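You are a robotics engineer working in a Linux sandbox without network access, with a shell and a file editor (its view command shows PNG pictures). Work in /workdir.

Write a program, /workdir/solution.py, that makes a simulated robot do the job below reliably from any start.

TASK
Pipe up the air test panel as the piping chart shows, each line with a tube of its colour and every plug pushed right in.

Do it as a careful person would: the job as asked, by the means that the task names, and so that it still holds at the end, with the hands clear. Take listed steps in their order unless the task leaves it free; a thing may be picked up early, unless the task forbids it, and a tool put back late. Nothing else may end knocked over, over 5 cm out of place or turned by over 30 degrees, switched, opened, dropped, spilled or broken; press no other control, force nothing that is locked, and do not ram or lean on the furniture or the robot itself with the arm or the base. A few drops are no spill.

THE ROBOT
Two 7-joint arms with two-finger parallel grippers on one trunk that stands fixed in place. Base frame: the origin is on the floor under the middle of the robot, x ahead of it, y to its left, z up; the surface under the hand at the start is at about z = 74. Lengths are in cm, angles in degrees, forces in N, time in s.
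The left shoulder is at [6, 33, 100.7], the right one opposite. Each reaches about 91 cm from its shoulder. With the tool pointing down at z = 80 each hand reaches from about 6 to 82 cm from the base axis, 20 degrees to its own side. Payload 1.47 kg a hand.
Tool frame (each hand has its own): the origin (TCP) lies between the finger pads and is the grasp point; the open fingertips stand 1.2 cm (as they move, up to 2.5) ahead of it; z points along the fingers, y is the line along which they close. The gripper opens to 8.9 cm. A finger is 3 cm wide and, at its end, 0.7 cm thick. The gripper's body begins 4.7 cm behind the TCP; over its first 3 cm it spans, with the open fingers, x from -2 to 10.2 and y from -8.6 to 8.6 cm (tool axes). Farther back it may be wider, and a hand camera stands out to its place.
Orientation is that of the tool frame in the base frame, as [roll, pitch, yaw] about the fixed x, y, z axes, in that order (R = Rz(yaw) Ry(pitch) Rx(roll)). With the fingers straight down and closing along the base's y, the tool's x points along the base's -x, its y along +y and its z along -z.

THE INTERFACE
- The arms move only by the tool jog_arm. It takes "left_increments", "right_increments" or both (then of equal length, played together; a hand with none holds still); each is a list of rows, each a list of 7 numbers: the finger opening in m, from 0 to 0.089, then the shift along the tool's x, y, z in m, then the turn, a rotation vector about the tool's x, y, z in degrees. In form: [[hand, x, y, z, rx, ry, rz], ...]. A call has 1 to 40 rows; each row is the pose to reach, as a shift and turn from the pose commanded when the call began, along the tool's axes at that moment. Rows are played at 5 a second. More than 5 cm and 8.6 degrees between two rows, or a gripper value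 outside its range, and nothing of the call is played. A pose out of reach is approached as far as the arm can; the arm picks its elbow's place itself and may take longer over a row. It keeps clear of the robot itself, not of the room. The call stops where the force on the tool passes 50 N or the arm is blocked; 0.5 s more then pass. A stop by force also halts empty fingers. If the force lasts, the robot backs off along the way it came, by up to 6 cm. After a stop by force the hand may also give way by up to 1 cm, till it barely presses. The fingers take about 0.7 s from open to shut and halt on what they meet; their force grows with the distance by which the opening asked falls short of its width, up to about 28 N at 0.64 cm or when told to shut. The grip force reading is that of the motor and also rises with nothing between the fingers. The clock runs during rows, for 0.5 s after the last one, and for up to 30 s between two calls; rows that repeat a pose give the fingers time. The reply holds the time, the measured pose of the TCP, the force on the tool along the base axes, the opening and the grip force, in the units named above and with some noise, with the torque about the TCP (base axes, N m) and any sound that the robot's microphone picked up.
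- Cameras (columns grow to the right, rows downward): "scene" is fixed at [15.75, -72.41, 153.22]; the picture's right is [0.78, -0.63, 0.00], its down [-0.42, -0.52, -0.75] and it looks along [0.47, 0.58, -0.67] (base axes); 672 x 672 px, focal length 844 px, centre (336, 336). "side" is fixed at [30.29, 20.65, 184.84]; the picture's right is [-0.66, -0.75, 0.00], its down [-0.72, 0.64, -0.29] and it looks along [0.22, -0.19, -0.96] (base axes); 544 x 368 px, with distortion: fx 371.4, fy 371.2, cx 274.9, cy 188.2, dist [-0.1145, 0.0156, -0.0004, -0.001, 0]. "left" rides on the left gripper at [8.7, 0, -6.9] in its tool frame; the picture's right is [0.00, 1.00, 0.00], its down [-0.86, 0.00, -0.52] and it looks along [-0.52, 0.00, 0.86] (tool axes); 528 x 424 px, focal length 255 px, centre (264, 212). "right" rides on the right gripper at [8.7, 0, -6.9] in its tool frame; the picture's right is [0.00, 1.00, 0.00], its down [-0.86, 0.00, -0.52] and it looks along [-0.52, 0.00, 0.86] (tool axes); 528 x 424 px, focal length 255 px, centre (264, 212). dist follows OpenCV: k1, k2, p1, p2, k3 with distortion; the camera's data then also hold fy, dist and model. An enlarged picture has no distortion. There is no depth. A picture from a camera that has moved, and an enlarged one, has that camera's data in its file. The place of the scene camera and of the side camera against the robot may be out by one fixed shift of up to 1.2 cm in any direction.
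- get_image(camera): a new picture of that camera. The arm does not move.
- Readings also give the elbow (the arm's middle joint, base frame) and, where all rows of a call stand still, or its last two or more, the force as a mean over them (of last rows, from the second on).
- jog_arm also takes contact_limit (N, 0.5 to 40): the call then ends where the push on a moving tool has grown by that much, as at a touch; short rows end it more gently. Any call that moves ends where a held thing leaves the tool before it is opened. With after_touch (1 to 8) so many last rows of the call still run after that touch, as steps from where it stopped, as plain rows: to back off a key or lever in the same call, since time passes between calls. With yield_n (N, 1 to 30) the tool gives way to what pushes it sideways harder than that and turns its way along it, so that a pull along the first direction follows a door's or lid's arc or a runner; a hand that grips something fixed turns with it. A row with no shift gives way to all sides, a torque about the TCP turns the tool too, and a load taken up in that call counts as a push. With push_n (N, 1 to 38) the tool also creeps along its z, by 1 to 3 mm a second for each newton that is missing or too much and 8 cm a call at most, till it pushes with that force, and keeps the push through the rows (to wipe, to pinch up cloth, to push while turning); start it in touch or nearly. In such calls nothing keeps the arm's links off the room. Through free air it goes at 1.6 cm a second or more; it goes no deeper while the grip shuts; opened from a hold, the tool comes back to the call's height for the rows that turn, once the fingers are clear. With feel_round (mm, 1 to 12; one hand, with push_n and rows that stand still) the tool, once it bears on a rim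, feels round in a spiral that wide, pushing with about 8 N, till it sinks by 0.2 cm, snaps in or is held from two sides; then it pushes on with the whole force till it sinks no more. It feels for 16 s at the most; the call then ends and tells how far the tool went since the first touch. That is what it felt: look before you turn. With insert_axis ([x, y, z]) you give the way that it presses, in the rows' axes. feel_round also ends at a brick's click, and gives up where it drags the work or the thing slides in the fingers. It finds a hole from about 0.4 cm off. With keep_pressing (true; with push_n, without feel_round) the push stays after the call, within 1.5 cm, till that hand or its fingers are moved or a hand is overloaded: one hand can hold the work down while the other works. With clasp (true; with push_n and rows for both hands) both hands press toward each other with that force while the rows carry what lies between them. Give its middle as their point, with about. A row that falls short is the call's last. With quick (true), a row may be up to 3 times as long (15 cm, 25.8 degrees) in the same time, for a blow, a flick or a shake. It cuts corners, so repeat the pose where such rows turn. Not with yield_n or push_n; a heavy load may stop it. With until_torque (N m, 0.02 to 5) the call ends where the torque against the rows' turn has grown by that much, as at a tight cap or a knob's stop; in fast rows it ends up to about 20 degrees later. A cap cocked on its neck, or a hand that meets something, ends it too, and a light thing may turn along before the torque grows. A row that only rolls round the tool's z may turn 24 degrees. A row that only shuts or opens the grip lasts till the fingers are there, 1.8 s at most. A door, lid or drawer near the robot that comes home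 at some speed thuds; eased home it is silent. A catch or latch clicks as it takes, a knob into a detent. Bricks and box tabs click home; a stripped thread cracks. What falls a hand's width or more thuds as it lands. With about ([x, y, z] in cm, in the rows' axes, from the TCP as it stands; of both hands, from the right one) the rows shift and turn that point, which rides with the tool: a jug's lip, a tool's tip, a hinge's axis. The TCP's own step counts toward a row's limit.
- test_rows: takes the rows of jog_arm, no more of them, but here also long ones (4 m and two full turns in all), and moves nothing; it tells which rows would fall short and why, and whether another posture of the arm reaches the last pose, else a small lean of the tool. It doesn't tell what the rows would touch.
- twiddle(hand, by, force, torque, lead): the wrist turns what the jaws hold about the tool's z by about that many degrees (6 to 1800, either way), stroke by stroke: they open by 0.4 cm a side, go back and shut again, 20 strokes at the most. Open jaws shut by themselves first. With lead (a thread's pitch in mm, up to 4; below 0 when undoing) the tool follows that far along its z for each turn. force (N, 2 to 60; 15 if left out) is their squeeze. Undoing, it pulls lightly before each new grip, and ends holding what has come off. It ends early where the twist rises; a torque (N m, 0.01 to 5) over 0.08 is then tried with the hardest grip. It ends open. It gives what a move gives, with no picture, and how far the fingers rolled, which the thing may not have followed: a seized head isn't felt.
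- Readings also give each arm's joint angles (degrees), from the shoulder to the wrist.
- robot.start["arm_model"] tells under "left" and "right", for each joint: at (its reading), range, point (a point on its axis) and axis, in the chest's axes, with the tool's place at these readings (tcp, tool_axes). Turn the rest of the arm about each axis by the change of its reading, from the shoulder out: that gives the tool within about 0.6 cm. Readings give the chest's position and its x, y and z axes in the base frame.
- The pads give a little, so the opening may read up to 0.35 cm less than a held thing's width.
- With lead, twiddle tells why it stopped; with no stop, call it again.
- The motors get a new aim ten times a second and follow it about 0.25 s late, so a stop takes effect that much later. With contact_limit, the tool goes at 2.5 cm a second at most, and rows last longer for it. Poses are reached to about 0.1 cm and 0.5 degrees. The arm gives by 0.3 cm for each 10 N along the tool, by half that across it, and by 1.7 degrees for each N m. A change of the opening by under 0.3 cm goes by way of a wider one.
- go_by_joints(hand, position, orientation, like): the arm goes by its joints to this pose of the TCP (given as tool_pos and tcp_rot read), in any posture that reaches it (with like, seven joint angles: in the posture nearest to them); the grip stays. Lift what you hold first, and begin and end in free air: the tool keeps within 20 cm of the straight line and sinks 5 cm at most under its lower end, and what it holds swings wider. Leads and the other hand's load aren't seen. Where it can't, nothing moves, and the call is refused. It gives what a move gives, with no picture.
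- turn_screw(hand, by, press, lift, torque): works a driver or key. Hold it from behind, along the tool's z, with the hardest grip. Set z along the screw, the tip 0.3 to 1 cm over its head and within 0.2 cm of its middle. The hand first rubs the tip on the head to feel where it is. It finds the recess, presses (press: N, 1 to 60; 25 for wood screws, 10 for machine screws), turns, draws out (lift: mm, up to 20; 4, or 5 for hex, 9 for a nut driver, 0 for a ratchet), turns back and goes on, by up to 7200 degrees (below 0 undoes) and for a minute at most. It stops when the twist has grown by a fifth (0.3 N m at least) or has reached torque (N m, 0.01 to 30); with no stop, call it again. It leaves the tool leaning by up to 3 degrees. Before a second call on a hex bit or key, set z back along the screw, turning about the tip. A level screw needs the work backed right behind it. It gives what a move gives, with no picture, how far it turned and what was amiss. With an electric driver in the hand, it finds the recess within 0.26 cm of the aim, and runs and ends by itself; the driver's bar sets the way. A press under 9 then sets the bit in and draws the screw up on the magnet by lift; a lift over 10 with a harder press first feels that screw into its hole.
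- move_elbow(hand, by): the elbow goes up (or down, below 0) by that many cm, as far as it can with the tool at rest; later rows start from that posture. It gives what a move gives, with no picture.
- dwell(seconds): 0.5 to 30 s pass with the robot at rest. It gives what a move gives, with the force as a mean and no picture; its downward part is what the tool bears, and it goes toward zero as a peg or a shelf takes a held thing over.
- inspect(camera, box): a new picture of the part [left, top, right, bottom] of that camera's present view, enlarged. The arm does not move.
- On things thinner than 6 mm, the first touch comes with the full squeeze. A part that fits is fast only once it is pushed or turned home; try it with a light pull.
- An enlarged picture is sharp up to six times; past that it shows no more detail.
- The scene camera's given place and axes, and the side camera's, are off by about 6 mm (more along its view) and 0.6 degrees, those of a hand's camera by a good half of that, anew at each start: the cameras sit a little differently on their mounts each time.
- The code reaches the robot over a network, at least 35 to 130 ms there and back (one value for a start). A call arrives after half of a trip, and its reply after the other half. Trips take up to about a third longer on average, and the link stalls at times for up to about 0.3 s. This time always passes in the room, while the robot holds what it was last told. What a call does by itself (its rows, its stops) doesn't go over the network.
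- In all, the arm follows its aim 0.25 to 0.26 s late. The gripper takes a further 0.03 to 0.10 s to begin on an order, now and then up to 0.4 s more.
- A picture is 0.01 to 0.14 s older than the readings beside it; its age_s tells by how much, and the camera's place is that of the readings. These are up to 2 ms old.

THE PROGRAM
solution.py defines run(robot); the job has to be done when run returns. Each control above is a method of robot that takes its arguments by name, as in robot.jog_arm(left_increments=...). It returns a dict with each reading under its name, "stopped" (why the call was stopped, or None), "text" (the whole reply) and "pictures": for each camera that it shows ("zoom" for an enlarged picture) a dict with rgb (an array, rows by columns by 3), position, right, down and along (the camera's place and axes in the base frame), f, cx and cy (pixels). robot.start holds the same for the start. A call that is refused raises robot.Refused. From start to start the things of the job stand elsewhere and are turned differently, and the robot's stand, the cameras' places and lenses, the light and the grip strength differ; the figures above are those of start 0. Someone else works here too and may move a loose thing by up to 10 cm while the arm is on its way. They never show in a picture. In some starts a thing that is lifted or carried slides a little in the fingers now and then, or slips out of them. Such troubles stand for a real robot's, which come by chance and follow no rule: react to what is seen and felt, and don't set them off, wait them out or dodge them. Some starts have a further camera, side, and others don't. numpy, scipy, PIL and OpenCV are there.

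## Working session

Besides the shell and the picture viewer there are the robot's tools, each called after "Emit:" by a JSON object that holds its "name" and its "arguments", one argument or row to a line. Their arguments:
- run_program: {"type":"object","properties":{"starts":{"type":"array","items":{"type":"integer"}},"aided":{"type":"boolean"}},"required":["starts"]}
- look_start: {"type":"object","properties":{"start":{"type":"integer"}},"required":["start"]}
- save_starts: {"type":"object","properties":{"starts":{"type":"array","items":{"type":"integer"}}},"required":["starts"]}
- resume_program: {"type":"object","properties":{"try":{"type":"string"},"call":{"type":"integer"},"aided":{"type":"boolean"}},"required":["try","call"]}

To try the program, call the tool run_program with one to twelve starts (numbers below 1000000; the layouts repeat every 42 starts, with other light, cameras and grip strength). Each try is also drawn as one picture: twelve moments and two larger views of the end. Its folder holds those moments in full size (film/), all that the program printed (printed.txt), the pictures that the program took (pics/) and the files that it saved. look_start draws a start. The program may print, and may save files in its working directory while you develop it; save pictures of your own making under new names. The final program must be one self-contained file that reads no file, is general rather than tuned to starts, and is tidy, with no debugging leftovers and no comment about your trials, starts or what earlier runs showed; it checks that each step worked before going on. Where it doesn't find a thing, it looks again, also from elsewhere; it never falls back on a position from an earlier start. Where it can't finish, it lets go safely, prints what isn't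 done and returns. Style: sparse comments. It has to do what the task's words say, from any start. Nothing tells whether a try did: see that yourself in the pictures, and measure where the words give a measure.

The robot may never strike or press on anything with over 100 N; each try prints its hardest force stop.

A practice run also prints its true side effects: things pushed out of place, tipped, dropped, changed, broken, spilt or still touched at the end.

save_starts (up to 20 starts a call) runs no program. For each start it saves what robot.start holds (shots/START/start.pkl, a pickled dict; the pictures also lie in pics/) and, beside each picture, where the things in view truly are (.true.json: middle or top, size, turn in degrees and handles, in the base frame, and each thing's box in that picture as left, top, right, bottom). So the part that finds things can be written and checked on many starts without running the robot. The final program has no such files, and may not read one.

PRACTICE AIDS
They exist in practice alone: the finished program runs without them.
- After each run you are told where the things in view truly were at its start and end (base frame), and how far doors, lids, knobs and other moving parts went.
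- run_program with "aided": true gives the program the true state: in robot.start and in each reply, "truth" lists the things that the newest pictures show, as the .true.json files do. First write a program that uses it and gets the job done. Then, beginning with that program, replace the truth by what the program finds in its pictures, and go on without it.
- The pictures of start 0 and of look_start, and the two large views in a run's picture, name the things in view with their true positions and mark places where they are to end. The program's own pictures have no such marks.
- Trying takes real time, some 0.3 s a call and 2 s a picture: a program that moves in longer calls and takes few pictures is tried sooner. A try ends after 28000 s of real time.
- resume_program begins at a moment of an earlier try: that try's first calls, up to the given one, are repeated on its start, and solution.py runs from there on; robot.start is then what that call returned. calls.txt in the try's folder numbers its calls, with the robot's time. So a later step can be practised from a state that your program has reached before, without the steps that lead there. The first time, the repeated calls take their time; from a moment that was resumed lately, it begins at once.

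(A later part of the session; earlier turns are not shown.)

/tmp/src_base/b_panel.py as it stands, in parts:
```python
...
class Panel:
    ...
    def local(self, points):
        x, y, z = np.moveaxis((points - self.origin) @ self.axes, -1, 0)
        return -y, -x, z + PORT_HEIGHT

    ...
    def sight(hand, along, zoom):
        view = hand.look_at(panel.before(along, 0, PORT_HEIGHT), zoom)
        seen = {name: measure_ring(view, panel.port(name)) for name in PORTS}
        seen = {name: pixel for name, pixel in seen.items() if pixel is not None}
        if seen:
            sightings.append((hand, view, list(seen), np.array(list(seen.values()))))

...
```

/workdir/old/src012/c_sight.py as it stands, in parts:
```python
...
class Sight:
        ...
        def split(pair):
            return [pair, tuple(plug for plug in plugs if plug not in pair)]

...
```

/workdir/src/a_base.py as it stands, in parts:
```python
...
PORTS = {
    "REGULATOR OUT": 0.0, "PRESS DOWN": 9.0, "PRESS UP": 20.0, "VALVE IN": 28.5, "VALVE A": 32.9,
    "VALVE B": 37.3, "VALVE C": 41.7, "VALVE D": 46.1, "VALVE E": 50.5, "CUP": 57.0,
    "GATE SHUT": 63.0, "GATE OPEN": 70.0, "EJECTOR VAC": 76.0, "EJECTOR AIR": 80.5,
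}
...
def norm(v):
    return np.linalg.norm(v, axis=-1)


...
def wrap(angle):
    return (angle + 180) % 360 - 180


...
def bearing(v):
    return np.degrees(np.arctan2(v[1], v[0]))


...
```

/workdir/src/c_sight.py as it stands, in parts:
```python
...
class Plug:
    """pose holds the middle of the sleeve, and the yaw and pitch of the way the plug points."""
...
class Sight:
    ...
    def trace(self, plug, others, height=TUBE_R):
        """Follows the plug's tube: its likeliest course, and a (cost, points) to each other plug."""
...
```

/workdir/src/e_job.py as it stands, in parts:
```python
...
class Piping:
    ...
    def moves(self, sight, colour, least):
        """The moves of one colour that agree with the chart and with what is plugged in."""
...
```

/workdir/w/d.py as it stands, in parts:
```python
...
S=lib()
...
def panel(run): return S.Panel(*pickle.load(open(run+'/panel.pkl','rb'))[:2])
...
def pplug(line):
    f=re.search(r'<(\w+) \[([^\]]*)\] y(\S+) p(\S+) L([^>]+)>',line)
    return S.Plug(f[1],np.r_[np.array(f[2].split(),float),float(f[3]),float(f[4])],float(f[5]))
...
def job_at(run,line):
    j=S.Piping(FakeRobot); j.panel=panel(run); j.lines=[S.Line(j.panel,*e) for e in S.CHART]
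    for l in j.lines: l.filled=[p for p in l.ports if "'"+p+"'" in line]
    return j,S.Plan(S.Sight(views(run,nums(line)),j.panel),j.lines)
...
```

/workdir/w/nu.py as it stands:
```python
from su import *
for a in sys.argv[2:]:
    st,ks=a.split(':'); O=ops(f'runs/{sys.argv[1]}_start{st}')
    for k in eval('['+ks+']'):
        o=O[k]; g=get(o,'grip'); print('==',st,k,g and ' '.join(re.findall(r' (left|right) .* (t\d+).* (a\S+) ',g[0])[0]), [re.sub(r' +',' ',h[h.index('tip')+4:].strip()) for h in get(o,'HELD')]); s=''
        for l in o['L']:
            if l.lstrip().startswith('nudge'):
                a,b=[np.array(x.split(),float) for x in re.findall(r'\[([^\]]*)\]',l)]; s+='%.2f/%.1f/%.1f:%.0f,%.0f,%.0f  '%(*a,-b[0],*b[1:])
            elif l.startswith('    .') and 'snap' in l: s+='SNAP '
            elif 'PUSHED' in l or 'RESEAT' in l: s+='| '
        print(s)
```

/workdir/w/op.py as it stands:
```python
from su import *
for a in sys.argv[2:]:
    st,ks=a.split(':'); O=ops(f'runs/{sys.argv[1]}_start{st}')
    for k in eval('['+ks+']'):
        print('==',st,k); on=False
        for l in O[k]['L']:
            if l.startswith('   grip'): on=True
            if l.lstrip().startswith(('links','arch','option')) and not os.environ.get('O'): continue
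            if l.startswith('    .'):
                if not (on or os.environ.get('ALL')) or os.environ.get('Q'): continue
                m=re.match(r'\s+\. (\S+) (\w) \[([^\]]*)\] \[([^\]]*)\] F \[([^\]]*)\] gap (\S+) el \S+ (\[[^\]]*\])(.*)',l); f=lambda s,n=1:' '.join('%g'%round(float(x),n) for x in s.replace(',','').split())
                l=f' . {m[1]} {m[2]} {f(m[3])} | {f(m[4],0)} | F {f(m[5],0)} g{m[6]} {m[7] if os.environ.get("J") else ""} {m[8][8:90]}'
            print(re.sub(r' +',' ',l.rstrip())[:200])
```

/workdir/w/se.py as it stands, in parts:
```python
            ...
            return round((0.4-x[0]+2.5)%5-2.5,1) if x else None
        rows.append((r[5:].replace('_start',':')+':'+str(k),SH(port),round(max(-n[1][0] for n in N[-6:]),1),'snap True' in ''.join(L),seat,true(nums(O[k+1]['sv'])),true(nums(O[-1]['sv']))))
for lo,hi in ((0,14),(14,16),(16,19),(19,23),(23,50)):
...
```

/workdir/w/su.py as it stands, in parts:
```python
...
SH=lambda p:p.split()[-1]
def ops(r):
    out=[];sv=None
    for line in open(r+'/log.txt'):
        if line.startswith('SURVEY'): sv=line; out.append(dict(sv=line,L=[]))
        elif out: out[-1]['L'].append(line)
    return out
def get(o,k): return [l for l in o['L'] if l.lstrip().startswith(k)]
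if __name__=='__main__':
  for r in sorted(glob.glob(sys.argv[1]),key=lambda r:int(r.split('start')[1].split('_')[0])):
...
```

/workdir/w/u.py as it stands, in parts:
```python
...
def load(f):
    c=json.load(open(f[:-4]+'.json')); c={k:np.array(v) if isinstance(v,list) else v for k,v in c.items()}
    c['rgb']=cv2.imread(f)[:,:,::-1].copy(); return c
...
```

View /tmp/a.png

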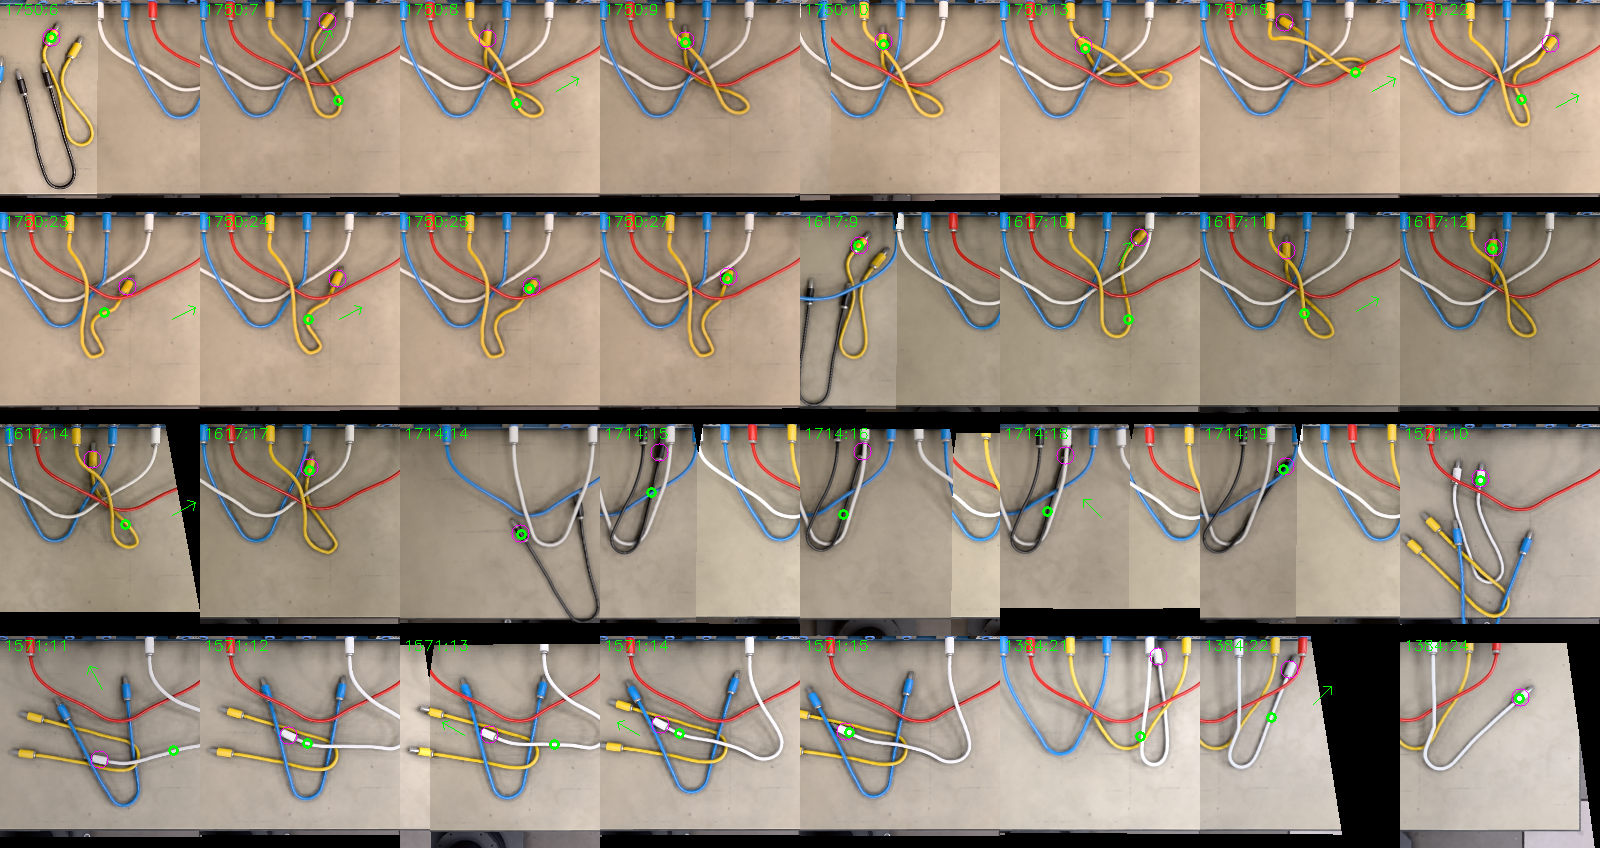

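```bash
cd /workdir && cat > w/land.py <<'EOF'
from su import *
from collections import Counter
T=Counter(); bad=[]; n=0
for r in sorted(sum((glob.glob(g) for g in sys.argv[1:]),[])):
    O=ops(r); p=panel(r); name=r.split('/')[1].replace('_start',':')
    for i,o in enumerate(O):
        txt=''.join(o['L'])
        if get(o,'nudge') and 'HELD' in txt:
            t=re.search(r' t(\d+)',get(o,'grip')[0])[1]; first=txt.split('RESEAT')[0]
            T[t,'ok' if 'snap True' in first and 'PLUGGED' in first else 'nosnap' if 'PLUGGED' in first else 'fail']+=1
        if get(o,'LAY') and get(o,'PLUGGED'):
            port=get(o,'PLUGGED')[0].strip()[8:]; c,*ps=[l for l in S.CHART if port in l][0]; oth=[q for q in ps if q!=port][0]; side=1 if port==ps[1] else -1
            nx=[(k,q) for k,q in enumerate(O) if k>i and get(q,'HANDLE') and f'> {oth} ' in get(q,'HANDLE')[0]]
            if not nx: continue
            q=pplug(get(nx[0][1],'HANDLE')[0]); al,bk,_=p.local(q.middle); a=(S.PORTS[port]-al)*side; n+=1
            if a<9 or bk<4.5: print(name,i,SH(port),'lay',get(o,'LAY')[0].split()[1],'mate',get(o,'LAY')[0].split()[-1],'->',round(a),round(bk),round(q.yaw*side),'ops',len(nx))
print(n,sorted(T.items()))
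EOF
./py w/land.py 'runs/020_*' 'runs/023_*' 'runs/024_*'
```

```text
020:179 13 CUP lay 0 mate 4.6 -> 9 2 35 ops 2
020:93 7 CUP lay 0 mate 5.0 -> 11 2 41 ops 7
023:741 14 A lay 2 mate None -> -3 2 2 ops 2
023:784 6 CUP lay 0 mate 4.8 -> 10 2 38 ops 7
023:827 8 DOWN lay 0 mate 4.8 -> 12 2 40 ops 27
024:1384 13 DOWN lay 0 mate 10.0 -> 9 22 79 ops 3
024:1384 20 OPEN lay 0 mate None -> -2 2 9 ops 3
024:1429 4 C lay 2 mate -2.4 -> -1 16 -40 ops 13
024:1571 10 OPEN lay 0 mate 4.3 -> 8 20 78 ops 5
024:1617 9 CUP lay 0 mate 4.5 -> 12 2 41 ops 6
024:1714 14 IN lay 0 mate None -> -4 3 -12 ops 5
024:1750 6 CUP lay 0 mate 4.8 -> 10 2 36 ops 12
251 [(('15', 'fail'), 2), (('15', 'nosnap'), 8), (('15', 'ok'), 452), (('22', 'fail'), 2), (('22', 'nosnap'), 1), (('22', 'ok'), 32), (('30', 'ok'), 8)]
```

```bash
cd /workdir && nproc && cat > w/land2.py <<'EOF'
from su import *
from multiprocessing import Pool
cv2.setNumThreads(1)
def one(r):
    out=[]; O=ops(r); p=panel(r); name=r.split('/')[1].replace('_start',':')
    for i,o in enumerate(O):
        if get(o,'LAY') and get(o,'PLUGGED'):
            port=get(o,'PLUGGED')[0].strip()[8:]; c,*ps=[l for l in S.CHART if port in l][0]; oth=[q for q in ps if q!=port][0]; side=1 if port==ps[1] else -1
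            nx=[(k,q) for k,q in enumerate(O) if k>i and get(q,'HANDLE') and f'> {oth} ' in get(q,'HANDLE')[0]]
            if not nx: continue
            q=pplug(get(nx[0][1],'HANDLE')[0]); al,bk,_=p.local(q.middle); a=(S.PORTS[port]-al)*side
            j,plan=job_at(r,o['sv']); h=pplug(get(o,'HANDLE')[0]); ms=j.moves(plan.sight,c,.4)
            if not ms: continue
            m=min(ms,key=lambda m:S.norm(m.plug.middle-h.middle))
            out.append(dict(name=name,i=i,port=port,side=side,lay=int(get(o,'LAY')[0].split()[1]),land=(a,bk,q.yaw*side),ops=len(nx),pose=m.plug.pose,fit=pplug(get(o,'fitted')[0]).pose,tube=m.plug.tube,course=plan.sight.trace(m.plug,[])[0],mate=m.plug.mate.pose if m.plug.mate else None))
    return out
if __name__=='__main__':
    with Pool(4) as P: D=sum(P.map(one,sorted(sum((glob.glob(g) for g in sys.argv[1:]),[]))),[])
    pickle.dump(D,open('/tmp/land.pkl','wb')); print(len(D))
EOF
time OMP_NUM_THREADS=1 ./py w/land2.py 'runs/020_*' 'runs/023_*' 'runs/024_*'
```

```text
2
251
real	2m24.083s
user	4m42.059s
sys	0m1.730s
```

```bash
cd /workdir && ./py - <<'EOF'
from su import *
from S import *
D=pickle.load(open('/tmp/land.pkl','rb'))
agree=Counter()
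for d in D:
    t=d['tube']; pl=Plug('x',d['fit']); s=d['side']
    mid=t[len(t)//2] if d['mate'] is not None else t[28]
    d['dl']=s*wrap(pl.yaw-bearing(pl.middle-mid))
    d['dm']=s*wrap(d['mate'][3]-pl.yaw) if d['mate'] is not None else np.nan
    c=d['course']; r=c[:,:2]-c[0,:2]
    for n in (36,45,56):
        area=(r[:n-1,0]*r[1:n,1]-r[:n-1,1]*r[1:n,0]).sum()/2
        d['a%d'%n]=area
    r=t[:,:2]-t[0,:2]; d['area']=(r[:-1,0]*r[1:,1]-r[:-1,1]*r[1:,0]).sum()/2
    if any(np.sign(-d[k])!=s for k in ('a36','a45','area')) or d['mate'] is None or d['land'][0]<0: print('side?',d['name'],d['i'],s,'mate',d['mate'] is not None,[round(d[k]) for k in ('a36','a45','a56','area')],np.round(d['land']),d['ops'])
for lay in range(3):
    E=[d for d in D if d['lay']==lay and d['land'][0]>0]
    for lo,hi in ((-90,-25),(-25,-12),(-12,0),(0,4),(4,9),(9,15),(15,25),(25,90)):
        F=[d for d in E if lo<=d['dl']<hi]
        if F:
            L=np.array([d['land'] for d in F]); print(lay,(lo,hi),len(F),'med',np.median(L,0).round(),'min',L.min(0).round(),'max',L.max(0).round(),'ops',np.round(np.mean([d['ops'] for d in F]),1), [ (round(d['dl']),round(d['dm']),round(d['land'][1])) for d in F] if len(F)<12 else '')
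EOF
```

```text
side? 020:179 13 -1 mate True [-22, -45, -74, -77] [ 9.  2. 35.] 2
side? 020:309 16 1 mate True [17, 24, 32, 33] [15. 12. 65.] 1
side? 020:439 4 -1 mate True [-32, -35, -46, -49] [15. 11. 50.] 1
side? 020:439 13 1 mate True [41, 42, 47, 46] [15. 10. 56.] 1
side? 023:1001 12 -1 mate True [-41, -41, -47, -47] [15. 13. 73.] 1
side? 023:569 10 1 mate True [6, 9, 12, 12] [15. 13. 64.] 1
side? 023:569 13 -1 mate True [0, 0, 0, 0] [15. 12. 64.] 1
side? 023:698 4 1 mate True [12, 27, 45, 47] [15. 12. 65.] 1
side? 023:741 14 1 mate False [-5, -6, -7, -7] [-3.  2.  2.] 2
side? 023:741 20 1 mate True [5, 6, 8, 8] [14. 20. 95.] 3
side? 023:784 0 -1 mate True [-37, -38, -47, 30] [17. 11. 59.] 1
side? 023:870 5 -1 mate True [-43, -45, -49, -49] [15. 14. 70.] 1
side? 023:870 9 1 mate True [17, 27, 38, 39] [15. 11. 63.] 2
side? 023:956 6 -1 mate True [0, 0, 0, 0] [15. 11. 61.] 1
side? 024:1384 20 1 mate True [-11, -14, -19, -20] [-2.  2.  9.] 3
side? 024:1386 0 -1 mate True [49, 44, 34, -44] [11. 20. 91.] 2
side? 024:1429 4 -1 mate True [-54, -64, -73, -76] [ -1.  16. -40.] 13
side? 024:1429 25 1 mate True [0, 0, 0, 0] [15.  8. 42.] 3
side? 024:1478 0 1 mate True [6, 8, 10, 11] [15. 13. 66.] 1
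side? 024:1478 4 -1 mate True [-34, -34, -45, -45] [14.  8. 36.] 2
side? 024:1478 18 -1 mate True [-85, -130, -186, -123] [ 9. 12. 50.] 3
side? 024:1617 5 1 mate True [-52, -47, -38, 48] [15. 12. 64.] 1
side? 024:1671 0 1 mate True [35, 35, 46, 47] [14.  8. 41.] 1
side? 024:1714 0 -1 mate True [-42, -45, -49, -49] [16. 10. 54.] 1
side? 024:1714 14 1 mate True [60, 90, 129, 125] [ -4.   3. -12.] 5
0 (-12, 0) 11 med [15. 13. 65.] min [ 8. 11. 59.] max [15. 20. 95.] ops 1.6 [(-1, 9, 14), (-8, -26, 12), (-2, 1, 13), (0, 2, 12), (-3, 5, 12), (-4, -33, 20), (-6, 21, 11), (0, -1, 12), (-3, 0, 13), (-2, -9, 19), (-10, -2, 20)]
0 (0, 4) 11 med [15. 13. 69.] min [ 9. 11. 60.] max [15. 22. 94.] ops 1.6 [(4, 1, 20), (2, 0, 17), (3, 49, 22), (3, 0, 22), (2, 22, 12), (1, -32, 13), (3, 2, 13), (0, 0, 11), (2, 23, 22), (1, 5, 11), (1, -1, 12)]
0 (4, 9) 104 med [15. 13. 65.] min [ 9. 10. 55.] max [17. 26. 99.] ops 1.2 
0 (9, 15) 29 med [15. 12. 66.] min [10.  6. 45.] max [16. 24. 95.] ops 1.3 
0 (15, 25) 4 med [15. 12. 66.] min [14.  6. 49.] max [15. 13. 68.] ops 1.0 [(15, -34, 12), (15, 23, 6), (22, -29, 12), (20, -26, 13)]
0 (25, 90) 6 med [11.  2. 39.] min [ 9.  2. 35.] max [12.  2. 41.] ops 10.2 [(52, -1, 2), (37, 0, 2), (43, 1, 2), (39, -1, 2), (35, -1, 2), (44, 1, 2)]
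1 (-12, 0) 1 med [18. 16. 68.] min [18. 16. 68.] max [18. 16. 68.] ops 2.0 [(-1, 0, 16)]
1 (0, 4) 3 med [19. 13. 62.] min [17. 13. 59.] max [21. 14. 66.] ops 1.7 [(3, 22, 14), (2, 0, 13), (0, 19, 13)]
1 (4, 9) 22 med [17. 11. 56.] min [15.  8. 45.] max [21. 15. 69.] ops 1.3 
1 (9, 15) 4 med [17. 11. 59.] min [16. 10. 54.] max [17. 11. 59.] ops 1.0 [(10, -6, 11), (10, -35, 11), (12, -33, 10), (10, -34, 11)]
2 (-25, -12) 1 med [ 9. 12. 50.] min [ 9. 12. 50.] max [ 9. 12. 50.] ops 3.0 [(-16, -61, 12)]
2 (-12, 0) 3 med [14.  9. 41.] min [12.  8. 40.] max [14.  9. 43.] ops 2.0 [(0, 5, 8), (-8, 0, 9), (-1, 0, 9)]
2 (0, 4) 2 med [14.  8. 41.] min [13.  8. 40.] max [15.  8. 42.] ops 2.0 [(0, 24, 8), (4, -2, 8)]
2 (4, 9) 39 med [14.  7. 40.] min [11.  6. 33.] max [18. 11. 55.] ops 1.1 
2 (9, 15) 6 med [13.  6. 37.] min [12.  6. 35.] max [16.  9. 49.] ops 1.2 [(10, -1, 7), (10, -1, 6), (10, -11, 9), (13, 1, 6), (10, -3, 6), (11, -36, 8)]
2 (15, 25) 1 med [14.  7. 47.] min [14.  7. 47.] max [14.  7. 47.] ops 1.0 [(16, -1, 7)]
```

```bash
cd /workdir && for s in 1526 1750; do grep -e ' \. .* l \[' -e ELBOW -e HANDLE -e SURVEY runs/024_start$s/log.txt | grep -B4 -A2 -E "el 4[2-9]" | sed 's/F \[.*gap/g/; s/EXTRA.*//' | cut -c1-120 | head -24; done; ./py w/op.py 024 1478:18,21 | grep -B3 -A1 thud | cut -c1-150; ./py w/op.py 024 1478:18 | grep -e grip -e fitted -e down -e PUSHED -e RESEAT| cut -c1-150; ./py w/nu.py 024 1750:13 | cut -c1-1500 | head -20
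```

```text
SURVEY [76, 77] ['VALVE IN', 'GATE SHUT', 'VALVE D', 'VALVE E', 'EJECTOR AIR']
HANDLE 545.0 <black [48.49 14.38 74.66] y40.0 p0.0 L0.90> REGULATOR OUT left tries 0
   ELBOW 8.441772521337732
    . 548.3 l [ 33.8   12.48 112.16] [-179.8, -13.9, -0.1] g 8.85 el 41.29 [ 43 -34   0 125 -10  78  44] 
    . 549.1 l [ 34.67  13.97 108.28] [179.9, -15.7, 0.0] g 8.85 el 42.01 [ 42 -37  -2 134 -12  71  43] 
   ELBOW 7.4717725213377335
    . 549.9 l [ 34.66  13.96 108.26] [179.9, -15.7, 0.0] g 8.85 el 42.01 [ 42 -37  -2 134 -12  71  43] 
    . 550.7 l [ 35.86  15.22 104.07] [-180.0, -17.6, -0.2] g 8.85 el 42.56 [ 40 -38  -3 142 -14  62  43] 
   ELBOW 6.921772521337729
    . 551.6 l [ 35.82  15.21 104.06] [-180.0, -17.7, -0.1] g 8.85 el 42.21 [ 40 -38  -3 143 -14  62  43] 
    . 552.4 l [ 36.69  16.24 100.15] [179.6, -19.4, -0.1] g 8.85 el 41.94 [ 39 -38  -4 150 -16  53  43] 
   ELBOW 7.541772521337734
--
   ELBOW 8.291772521337734
    . 1071.7 l [ 33.76  12.5  112.16] [-179.8, -14.0, -0.2] g 8.85 el 41.17 [ 43 -34   0 125 -10  78  44] 
    . 1072.4 l [ 34.45  15.23 108.72] [180.0, -12.6, -0.1] g 8.85 el 41.89 [ 42 -37  -4 132 -10  74  41] 
   ELBOW 7.591772521337731
    . 1073.3 l [ 34.46  15.2  108.73] [180.0, -12.6, -0.1] g 8.85 el 42.24 [ 42 -37  -4 132 -10  74  41] 
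    . 1074.1 l [ 35.63  17.94 105.51] [179.8, -11.4, 0.0] g 8.85 el 42.79 [ 40 -38  -7 138 -11  70  37] 
   ELBOW 6.691772521337732
    . 1075.0 l [ 35.61  17.95 105.51] [179.8, -11.5, 0.1] g 8.85 el 42.79 [ 40 -38  -7 138 -11  70  37] 
    . 1075.8 l [ 36.44  21.12 102.21] [-179.9, -10.0, -0.1] g 8.85 el 42.77 [ 38 -39 -11 143 -13  67  33] 
   ELBOW 6.711772521337728
    . 1076.6 l [ 36.43  21.1  102.23] [-179.8, -10.1, -0.1] g 8.85 el 42.77 [ 38 -39 -11 143 -13  67  33] 
    . 1228.6 l [ 33.89  12.52 112.18] [179.9, -13.9, -0.1] g 8.83 el 41.21 [ 43 -34   0 125 -10  78  44] 
    . 1230.1 l [ 34.56  14.03 108.57] [179.9, -15.6, -0.1] g 8.83 el 41.65 [ 42 -37  -1 134 -12  71  43] 
   ELBOW 7.8832107998983005
    . 1231.0 l [ 34.56  14.03 108.6 ] [179.8, -15.7, -0.1] g 8.83 el 41.65 [ 42 -37  -1 134 -12  71  43] 
    . 1231.8 l [ 35.32  15.39 105.18] [-179.9, -17.1, -0.3] g 8.83 el 42.5 [ 41 -39  -2 141 -13  65  42] 
   ELBOW 7.033210799898299
    . 1232.6 l [ 35.31  15.41 105.14] [-179.9, -17.1, -0.3] g 8.83 el 42.5 [ 40 -39  -2 141 -13  65  42] 
    . 1233.4 l [ 36.16  16.72 101.23] [-179.8, -18.6, -0.3] g 8.83 el 42.49 [ 39 -40  -4 148 -16  57  42] 
   ELBOW 7.043210799898297
    . 1234.2 l [ 36.13  16.73 101.2 ] [-179.8, -18.6, -0.3] g 8.83 el 42.49 [ 39 -40  -4 149 -16  57  42] 
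    . 1235.0 l [37.01 18.16 97.79] [-179.9, -20.3, -0.3] g 8.83 el 42.3 [ 38 -40  -6 155 -20  49  43] 
   ELBOW 7.233210799898302
    . 1235.8 l [36.97 18.18 97.75] [-179.9, -20.3, -0.3] g 8.83 el 42.53 [ 38 -40  -6 155 -20  49  43] 
    . 1236.6 l [37.91 19.64 94.03] [-180.0, -21.5, -0.3] g 8.83 el 41.6 [ 35 -37  -8 160 -23  40  43] 
   ELBOW 7.933210799898298
 gap 1.4
 . 1112.5 r 40.2 -13 78.5 | -180 -15 117 | F -0 -0 -1 g1.4
 . 1113.3 r 40.3 -13 78.5 | -180 -15 117 | F -0 -0 -0 g1.4
 . 1128.0 r 40.3 -13 114.2 | -180 -15 117 | F 1 0 -1 g1.4 'heard': 'thud'}
 LAY 2 (59.60000000000001, 7.200000000000004) -17.5
--
 . 1143.8 r 56 -6.5 80.9 | 180 -15 0 | F 1 0 -1 g1.4
 HELD ready 150 tip [59.78 -6.49 78.71] []
 . 1145.5 r 56.9 -6.6 81 | 180 -15 0 | F -0 -0 -0 g1.4
 nudge [-0.34 0.02 -0.02] [-0.03 -0.22 -0.2 ] 1.4 snapthud
 . 1147.1 r 57.3 -6.6 81 | 180 -15 0 | F -4 -0 0 g1.4
 nudge [ 0.08 0.05 -0.01] [-3.52 -0.08 0.26] 1.4 snapthud
 . 1148.5 r 57.4 -6.6 80.9 | 180 -14 0 | F -9 -1 1 g1.4
 nudge [ 0.12 0.07 -0.12] [-9.25 -0.76 1.03] 1.4 snapthud
 . 1150.0 r 57.3 -6.7 81.3 | 180 -15 0 | F -3 -0 -1 g1.4
 nudge [ 0.05 -0.04 0.35] [-2.64 -0.11 -0.65] 1.4 snapthud
 . 1151.3 r 57 -6.7 81.3 | 180 -15 0 | F 0 -0 -0 g1.4
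 nudge [-0.24 -0.05 0.39] [ 0.23 -0.13 -0.23] 1.4 snapthud
 . 1152.5 r 56.9 -6.6 81.4 | 180 -15 0 | F 0 -0 -0 g1.4
 nudge [-0.31 -0. 0.41] [ 0.18 -0.15 -0.41] 1.4 snapthud
 . 1153.6 r 56.9 -6.6 81.2 | 180 -15 0 | F -0 -0 -0 g1.4
 nudge [-0.31 -0.01 0.28] [-0.29 -0.27 -0.21] 1.4 snapthud
 . 1155.2 r 57.3 -6.6 81.2 | -180 -15 0 | F -3 -1 -0 g1.4
 nudge [0.06 0.07 0.24] [-2.82 -0.61 -0.15] 1.4 snapthud
 . 1156.5 r 57.3 -6.6 81.1 | 180 -14 0 | F -9 -1 2 g1.4
 nudge [0.08 0.07 0.12] [-8.84 -1.24 1.78] 1.4 snapthud
 . 1158.1 r 57.3 -6.7 80.9 | -180 -15 0 | F -2 1 -0 g1.4
 nudge [ 0.09 -0.06 -0.08] [-1.71 0.88 -0.16] 1.4 snapthud
 . 1159.4 r 57 -6.7 80.8 | -180 -15 0 | F -0 -0 -0 g1.4
 nudge [-0.21 -0.1 -0.15] [-0.16 -0.15 -0.15] 1.4 snapthud
 . 1160.6 r 56.8 -6.7 80.7 | -180 -15 0 | F -0 0 -0 g1.4
 nudge [-0.4 -0.03 -0.26] [-0.09 0.37 -0.37] 1.4 snapthud
 . 1162.1 r 57.4 -6.6 80.7 | 180 -15 0 | F -2 -0 -1 g1.4
 nudge [ 0.16 -0. -0.32] [-1.59 -0.2 -0.62] 1.4 snapthud
 . 1163.5 r 57.7 -6.6 80.4 | 180 -14 0 | F -3 -0 -3 g1.4
 nudge [ 0.45 0.01 -0.56] [-3.12 -0.04 -2.97] 1.4 snapthud
 . 1164.8 r 57.8 -6.6 80.5 | 180 -14 0 | F -6 -1 -3 g1.4
 nudge [ 0.56 -0.03 -0.56] [-6.42 -1.27 -3.47] 1.4 snapthud
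 . 1166.2 r 58.1 -6.6 80.5 | 180 -14 0 | F -10 -1 -2 g1.4
 nudge [ 0.81 0.02 -0.57] [-9.74 -0.9 -1.86] 1.4 snapthud
 . 1167.5 r 58.3 -6.6 80.5 | 180 -14 0 | F -14 -2 -1 g1.4
 nudge [ 1. 0.01 -0.52] [-14.43 -1.68 -1.23] 1.4 snapthud
 . 1168.9 r 58.4 -6.6 80.6 | 180 -13 0 | F -20 -3 1 g1.4
 nudge [ 1.08 -0. -0.51] [-20.5 -3.01 0.63] 1.4 snapthud
 . 1170.2 r 58.6 -6.6 80.6 | 180 -13 0 | F -23 -3 1 g1.4
 nudge [ 1.34 0.02 -0.51] [-23.48 -3.39 1.04] 1.4 snapthud
 . 1171.6 r 59.1 -6.6 80.6 | 180 -13 1 | F -22 -2 -0 g1.4
 nudge [ 1.79 0.04 -0.47] [-21.96 -2.2 -0.42] 1.4 snapthud
 . 1172.9 r 59.1 -6.6 80.7 | 180 -12 1 | F -31 -4 2 g1.4
 nudge [ 1.79 0.04 -0.47] [-30.65 -3.94 1.7 ] 1.4 snapthud
 . 1175.1 r 59.1 -6.6 80.6 | -180 -14 1 | F 0 4 -8 g1.4
 nudge [ 1.8 0.03 -0.42] [ 0.48 4.37 -8.26] 1.4 snapthud
 . 1176.2 r 59 -6.6 80.6 | -180 -14 1 | F 2 4 -7 g1.4
 nudge [ 1.8 0.02 -0.41] [ 1.62 3.79 -6.77] 1.4 snapthud
 . 1177.4 r 59 -6.7 80.6 | -180 -15 0 | F 2 2 -4 g1.4
 nudge [ 1.8 0. -0.39] [ 2.3 1.97 -3.72] 1.4 snapthud
 . 1178.5 r 59 -6.7 80.6 | -180 -15 0 | F 6 2 -5 g1.4
 nudge [ 1.79 -0. -0.38] [ 6.31 2.03 -5.44] 1.4 snapthud
 PUSHED snap False depth 1.79 pull -6.3 [ 1.79 -0. -0.38]
 . 1180.0 r 59 -6.6 80.6 | 180 -15 0 | F -1 -0 -0 g1.4
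 nudge [ 1.79 -0.02 -0.38] [-0.95 -0.18 -0.34] 1.4 snapthud
 PLUGGED VALVE D
--
 . 1206.4 r 58.6 -6.6 81 | -180 -15 -0 | F 0 0 0 g1.4
 gap 1.4
 . 1207.7 r 58.6 -6.6 80.9 | 180 -14 -0 | F -9 -3 3 g1.4
 nudge [ 1.38 -0.02 -0.09] [-8.6 -2.62 3.05] 1.4 snapthud
 . 1209.0 r 58.7 -6.6 81 | 180 -14 0 | F -13 -2 1 g1.4
 nudge [ 1.47 -0.01 -0.11] [-12.63 -1.67 1.24] 1.4 snapthud
 . 1210.4 r 58.9 -6.6 81 | 180 -13 0 | F -16 -3 2 g1.4 'heard': 'snap'}
 nudge [ 1.65 0.01 -0.14] [-15.53 -2.61 1.65] 1.4 thudsnap
 . 1212.2 r 58.9 -6.6 81 | -180 -15 0 | F -0 2 -3 g1.4
 nudge [ 1.65 0. -0.02] [-0.26 2.44 -3.29] 1.4 thudsnap
 . 1213.3 r 58.9 -6.7 81 | -180 -15 0 | F 3 2 -0 g1.4
 nudge [ 1.66 -0.04 0.01] [ 2.68 2.33 -0.27] 1.4 thudsnap
 . 1214.5 r 58.9 -6.7 81 | -180 -15 0 | F 5 2 0 g1.4
 nudge [ 1.66 -0.03 0.07] [4.81 2.11 0.22] 1.4 thudsnap
 PUSHED snap True depth 1.65 pull -4.8 [ 1.66 -0.03 0.07]
 . 1215.6 r 58.9 -6.7 81 | -180 -15 0 | F 2 1 -0 g1.4
 nudge [ 1.65 -0.04 0.06] [ 2.43 1.34 -0.12] 1.4 thudsnap
 . 1217.0 r 58.9 -6.6 81.1 | -180 -15 0 | F 0 0 -0 g2.55
--
 . 1346.5 r 55.8 -23.5 80.6 | 180 -15 -0 | F -1 0 -1 g1.39
 HELD ready 185 tip [ 59.68 -23.54 78.68] []
 . 1348.2 r 56.8 -23.5 80.6 | 180 -15 -0 | F -0 1 -1 g1.39
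 nudge [-0.33 -0. -0.06] [-0.25 0.85 -0.6 ] 1.39 thudsnap
 . 1349.8 r 57.5 -23.5 80.7 | 180 -15 -0 | F -0 0 -1 g1.39
 nudge [ 0.29 -0.02 -0.03] [-0.03 0.43 -0.64] 1.39 thudsnap
 . 1351.1 r 57.7 -23.5 80.7 | 180 -14 -0 | F -3 -0 1 g1.39
 nudge [ 0.55 -0. -0.06] [-3.26 -0.39 0.64] 1.39 thudsnap
 . 1352.5 r 58 -23.5 80.7 | 180 -14 0 | F -4 1 0 g1.39
 nudge [ 0.83 0.01 -0.03] [-3.98 0.77 0.18] 1.39 thudsnap
 . 1353.8 r 58.3 -23.5 80.7 | 180 -14 0 | F -7 1 1 g1.39
 nudge [ 1.09 0.01 -0.03] [-6.94 0.59 1.15] 1.39 thudsnap
 . 1355.2 r 58.5 -23.5 80.7 | 180 -14 0 | F -12 -0 2 g1.39
 nudge [ 1.27 0.02 -0.05] [-11.89 -0.47 2.1 ] 1.39 thudsnap
 . 1356.5 r 58.9 -23.5 80.7 | 180 -14 -0 | F -11 0 1 g1.39 'heard': 'snap'}
 fitted <blue [ 39.88 -12.19 74.69] y116.9 p-0.0 L1.00> []
 grip <sleeve DIRECT right [ 40.01 -12.46 74.69] y117 t15.0 open2.9 a-0.3 rooms[1.95 1.95] entry[0. 0.] c1.5>
 down [ 0.03 0.05 -0.02] [-0.3 -0.11 0.17]
 PUSHED snap False depth 1.79 pull -6.3 [ 1.79 -0. -0.38]
RESEAT VALVE D 0.24000000000000005
 down [ 0. -0.03 0.04] [ 0.12 0.35 -0.01]
 PUSHED snap True depth 1.65 pull -4.8 [ 1.66 -0.03 0.07]
== 1750 13 right t22 a-0.7 ['[ 55.11 -46.28 79.09] []']
-0.29/0.1/-0.1:1,2,0  -0.23/0.1/-0.2:9,3,1  -0.27/-0.1/0.2:7,3,-0  -0.28/-0.1/0.3:5,3,-1  -0.26/-0.0/0.1:15,2,1  -0.22/-0.0/-0.2:14,3,1  -0.20/-0.0/-0.2:10,2,1  -0.11/-0.1/-0.6:17,3,-1  -0.10/-0.0/0.7:13,3,-1  -0.08/-0.0/0.6:19,3,1  0.25/-0.1/0.4:21,2,0  0.31/-0.0/0.0:11,1,2  0.21/0.2/-0.1:0,1,1  -0.29/0.2/-0.3:-0,2,0  -0.40/0.1/-0.5:-0,1,0  0.42/0.1/-0.5:1,2,0  0.47/0.0/-0.5:5,2,2  0.78/-0.0/-0.6:5,3,3  0.92/-0.0/-0.7:10,3,3  1.24/-0.0/-0.7:11,3,1  1.27/-0.0/-0.7:20,3,4  1.37/-0.0/-0.7:24,2,4  1.37/0.0/-0.4:2,-2,-3  1.35/0.1/-0.3:-3,-2,-3  1.23/0.1/-0.2:-3,-1,-2  1.15/0.1/-0.3:-3,-0,-0  0.75/0.1/-0.3:-1,0,1  | -0.32/0.3/-0.1:0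,1,0  -0.40/0.3/0.0:0,1,0  0.32/0.3/-0.1:1,2,0  0.33/0.3/-0.2:7,3,2  -0.05/-0.3/0.1:1,2,-0  -0.42/-0.4/0.0:0,2,0  -0.28/-0.2/0.0:0,2,0  0.26/-0.3/-0.0:1,3,-0  0.35/-0.2/-0.1:6,2,1  0.35/-0.2/-0.2:11,3,2  0.28/-0.0/1.2:0,3,-0  -0.46/-0.1/1.0:0,2,-0  -0.31/-0.1/0.9:1,2,-0  0.35/0.1/0.9:0,2,-1  0.72/0.1/1.0:1,3,-0  0.94/0.2/0.9:8,3,3  1.54/0.2/1.1:3,2,-1  1.54/0.2/1.0:10,3,2  1.59/0.2/0.8:19,4,3  1.62/0.2/0.8:25,3,3  1.57/0.4/1.1:3,1,-1  1.38/0.5/1.2:1,1,-0  1.06/0.6/1.2:0,1,0  | 
```

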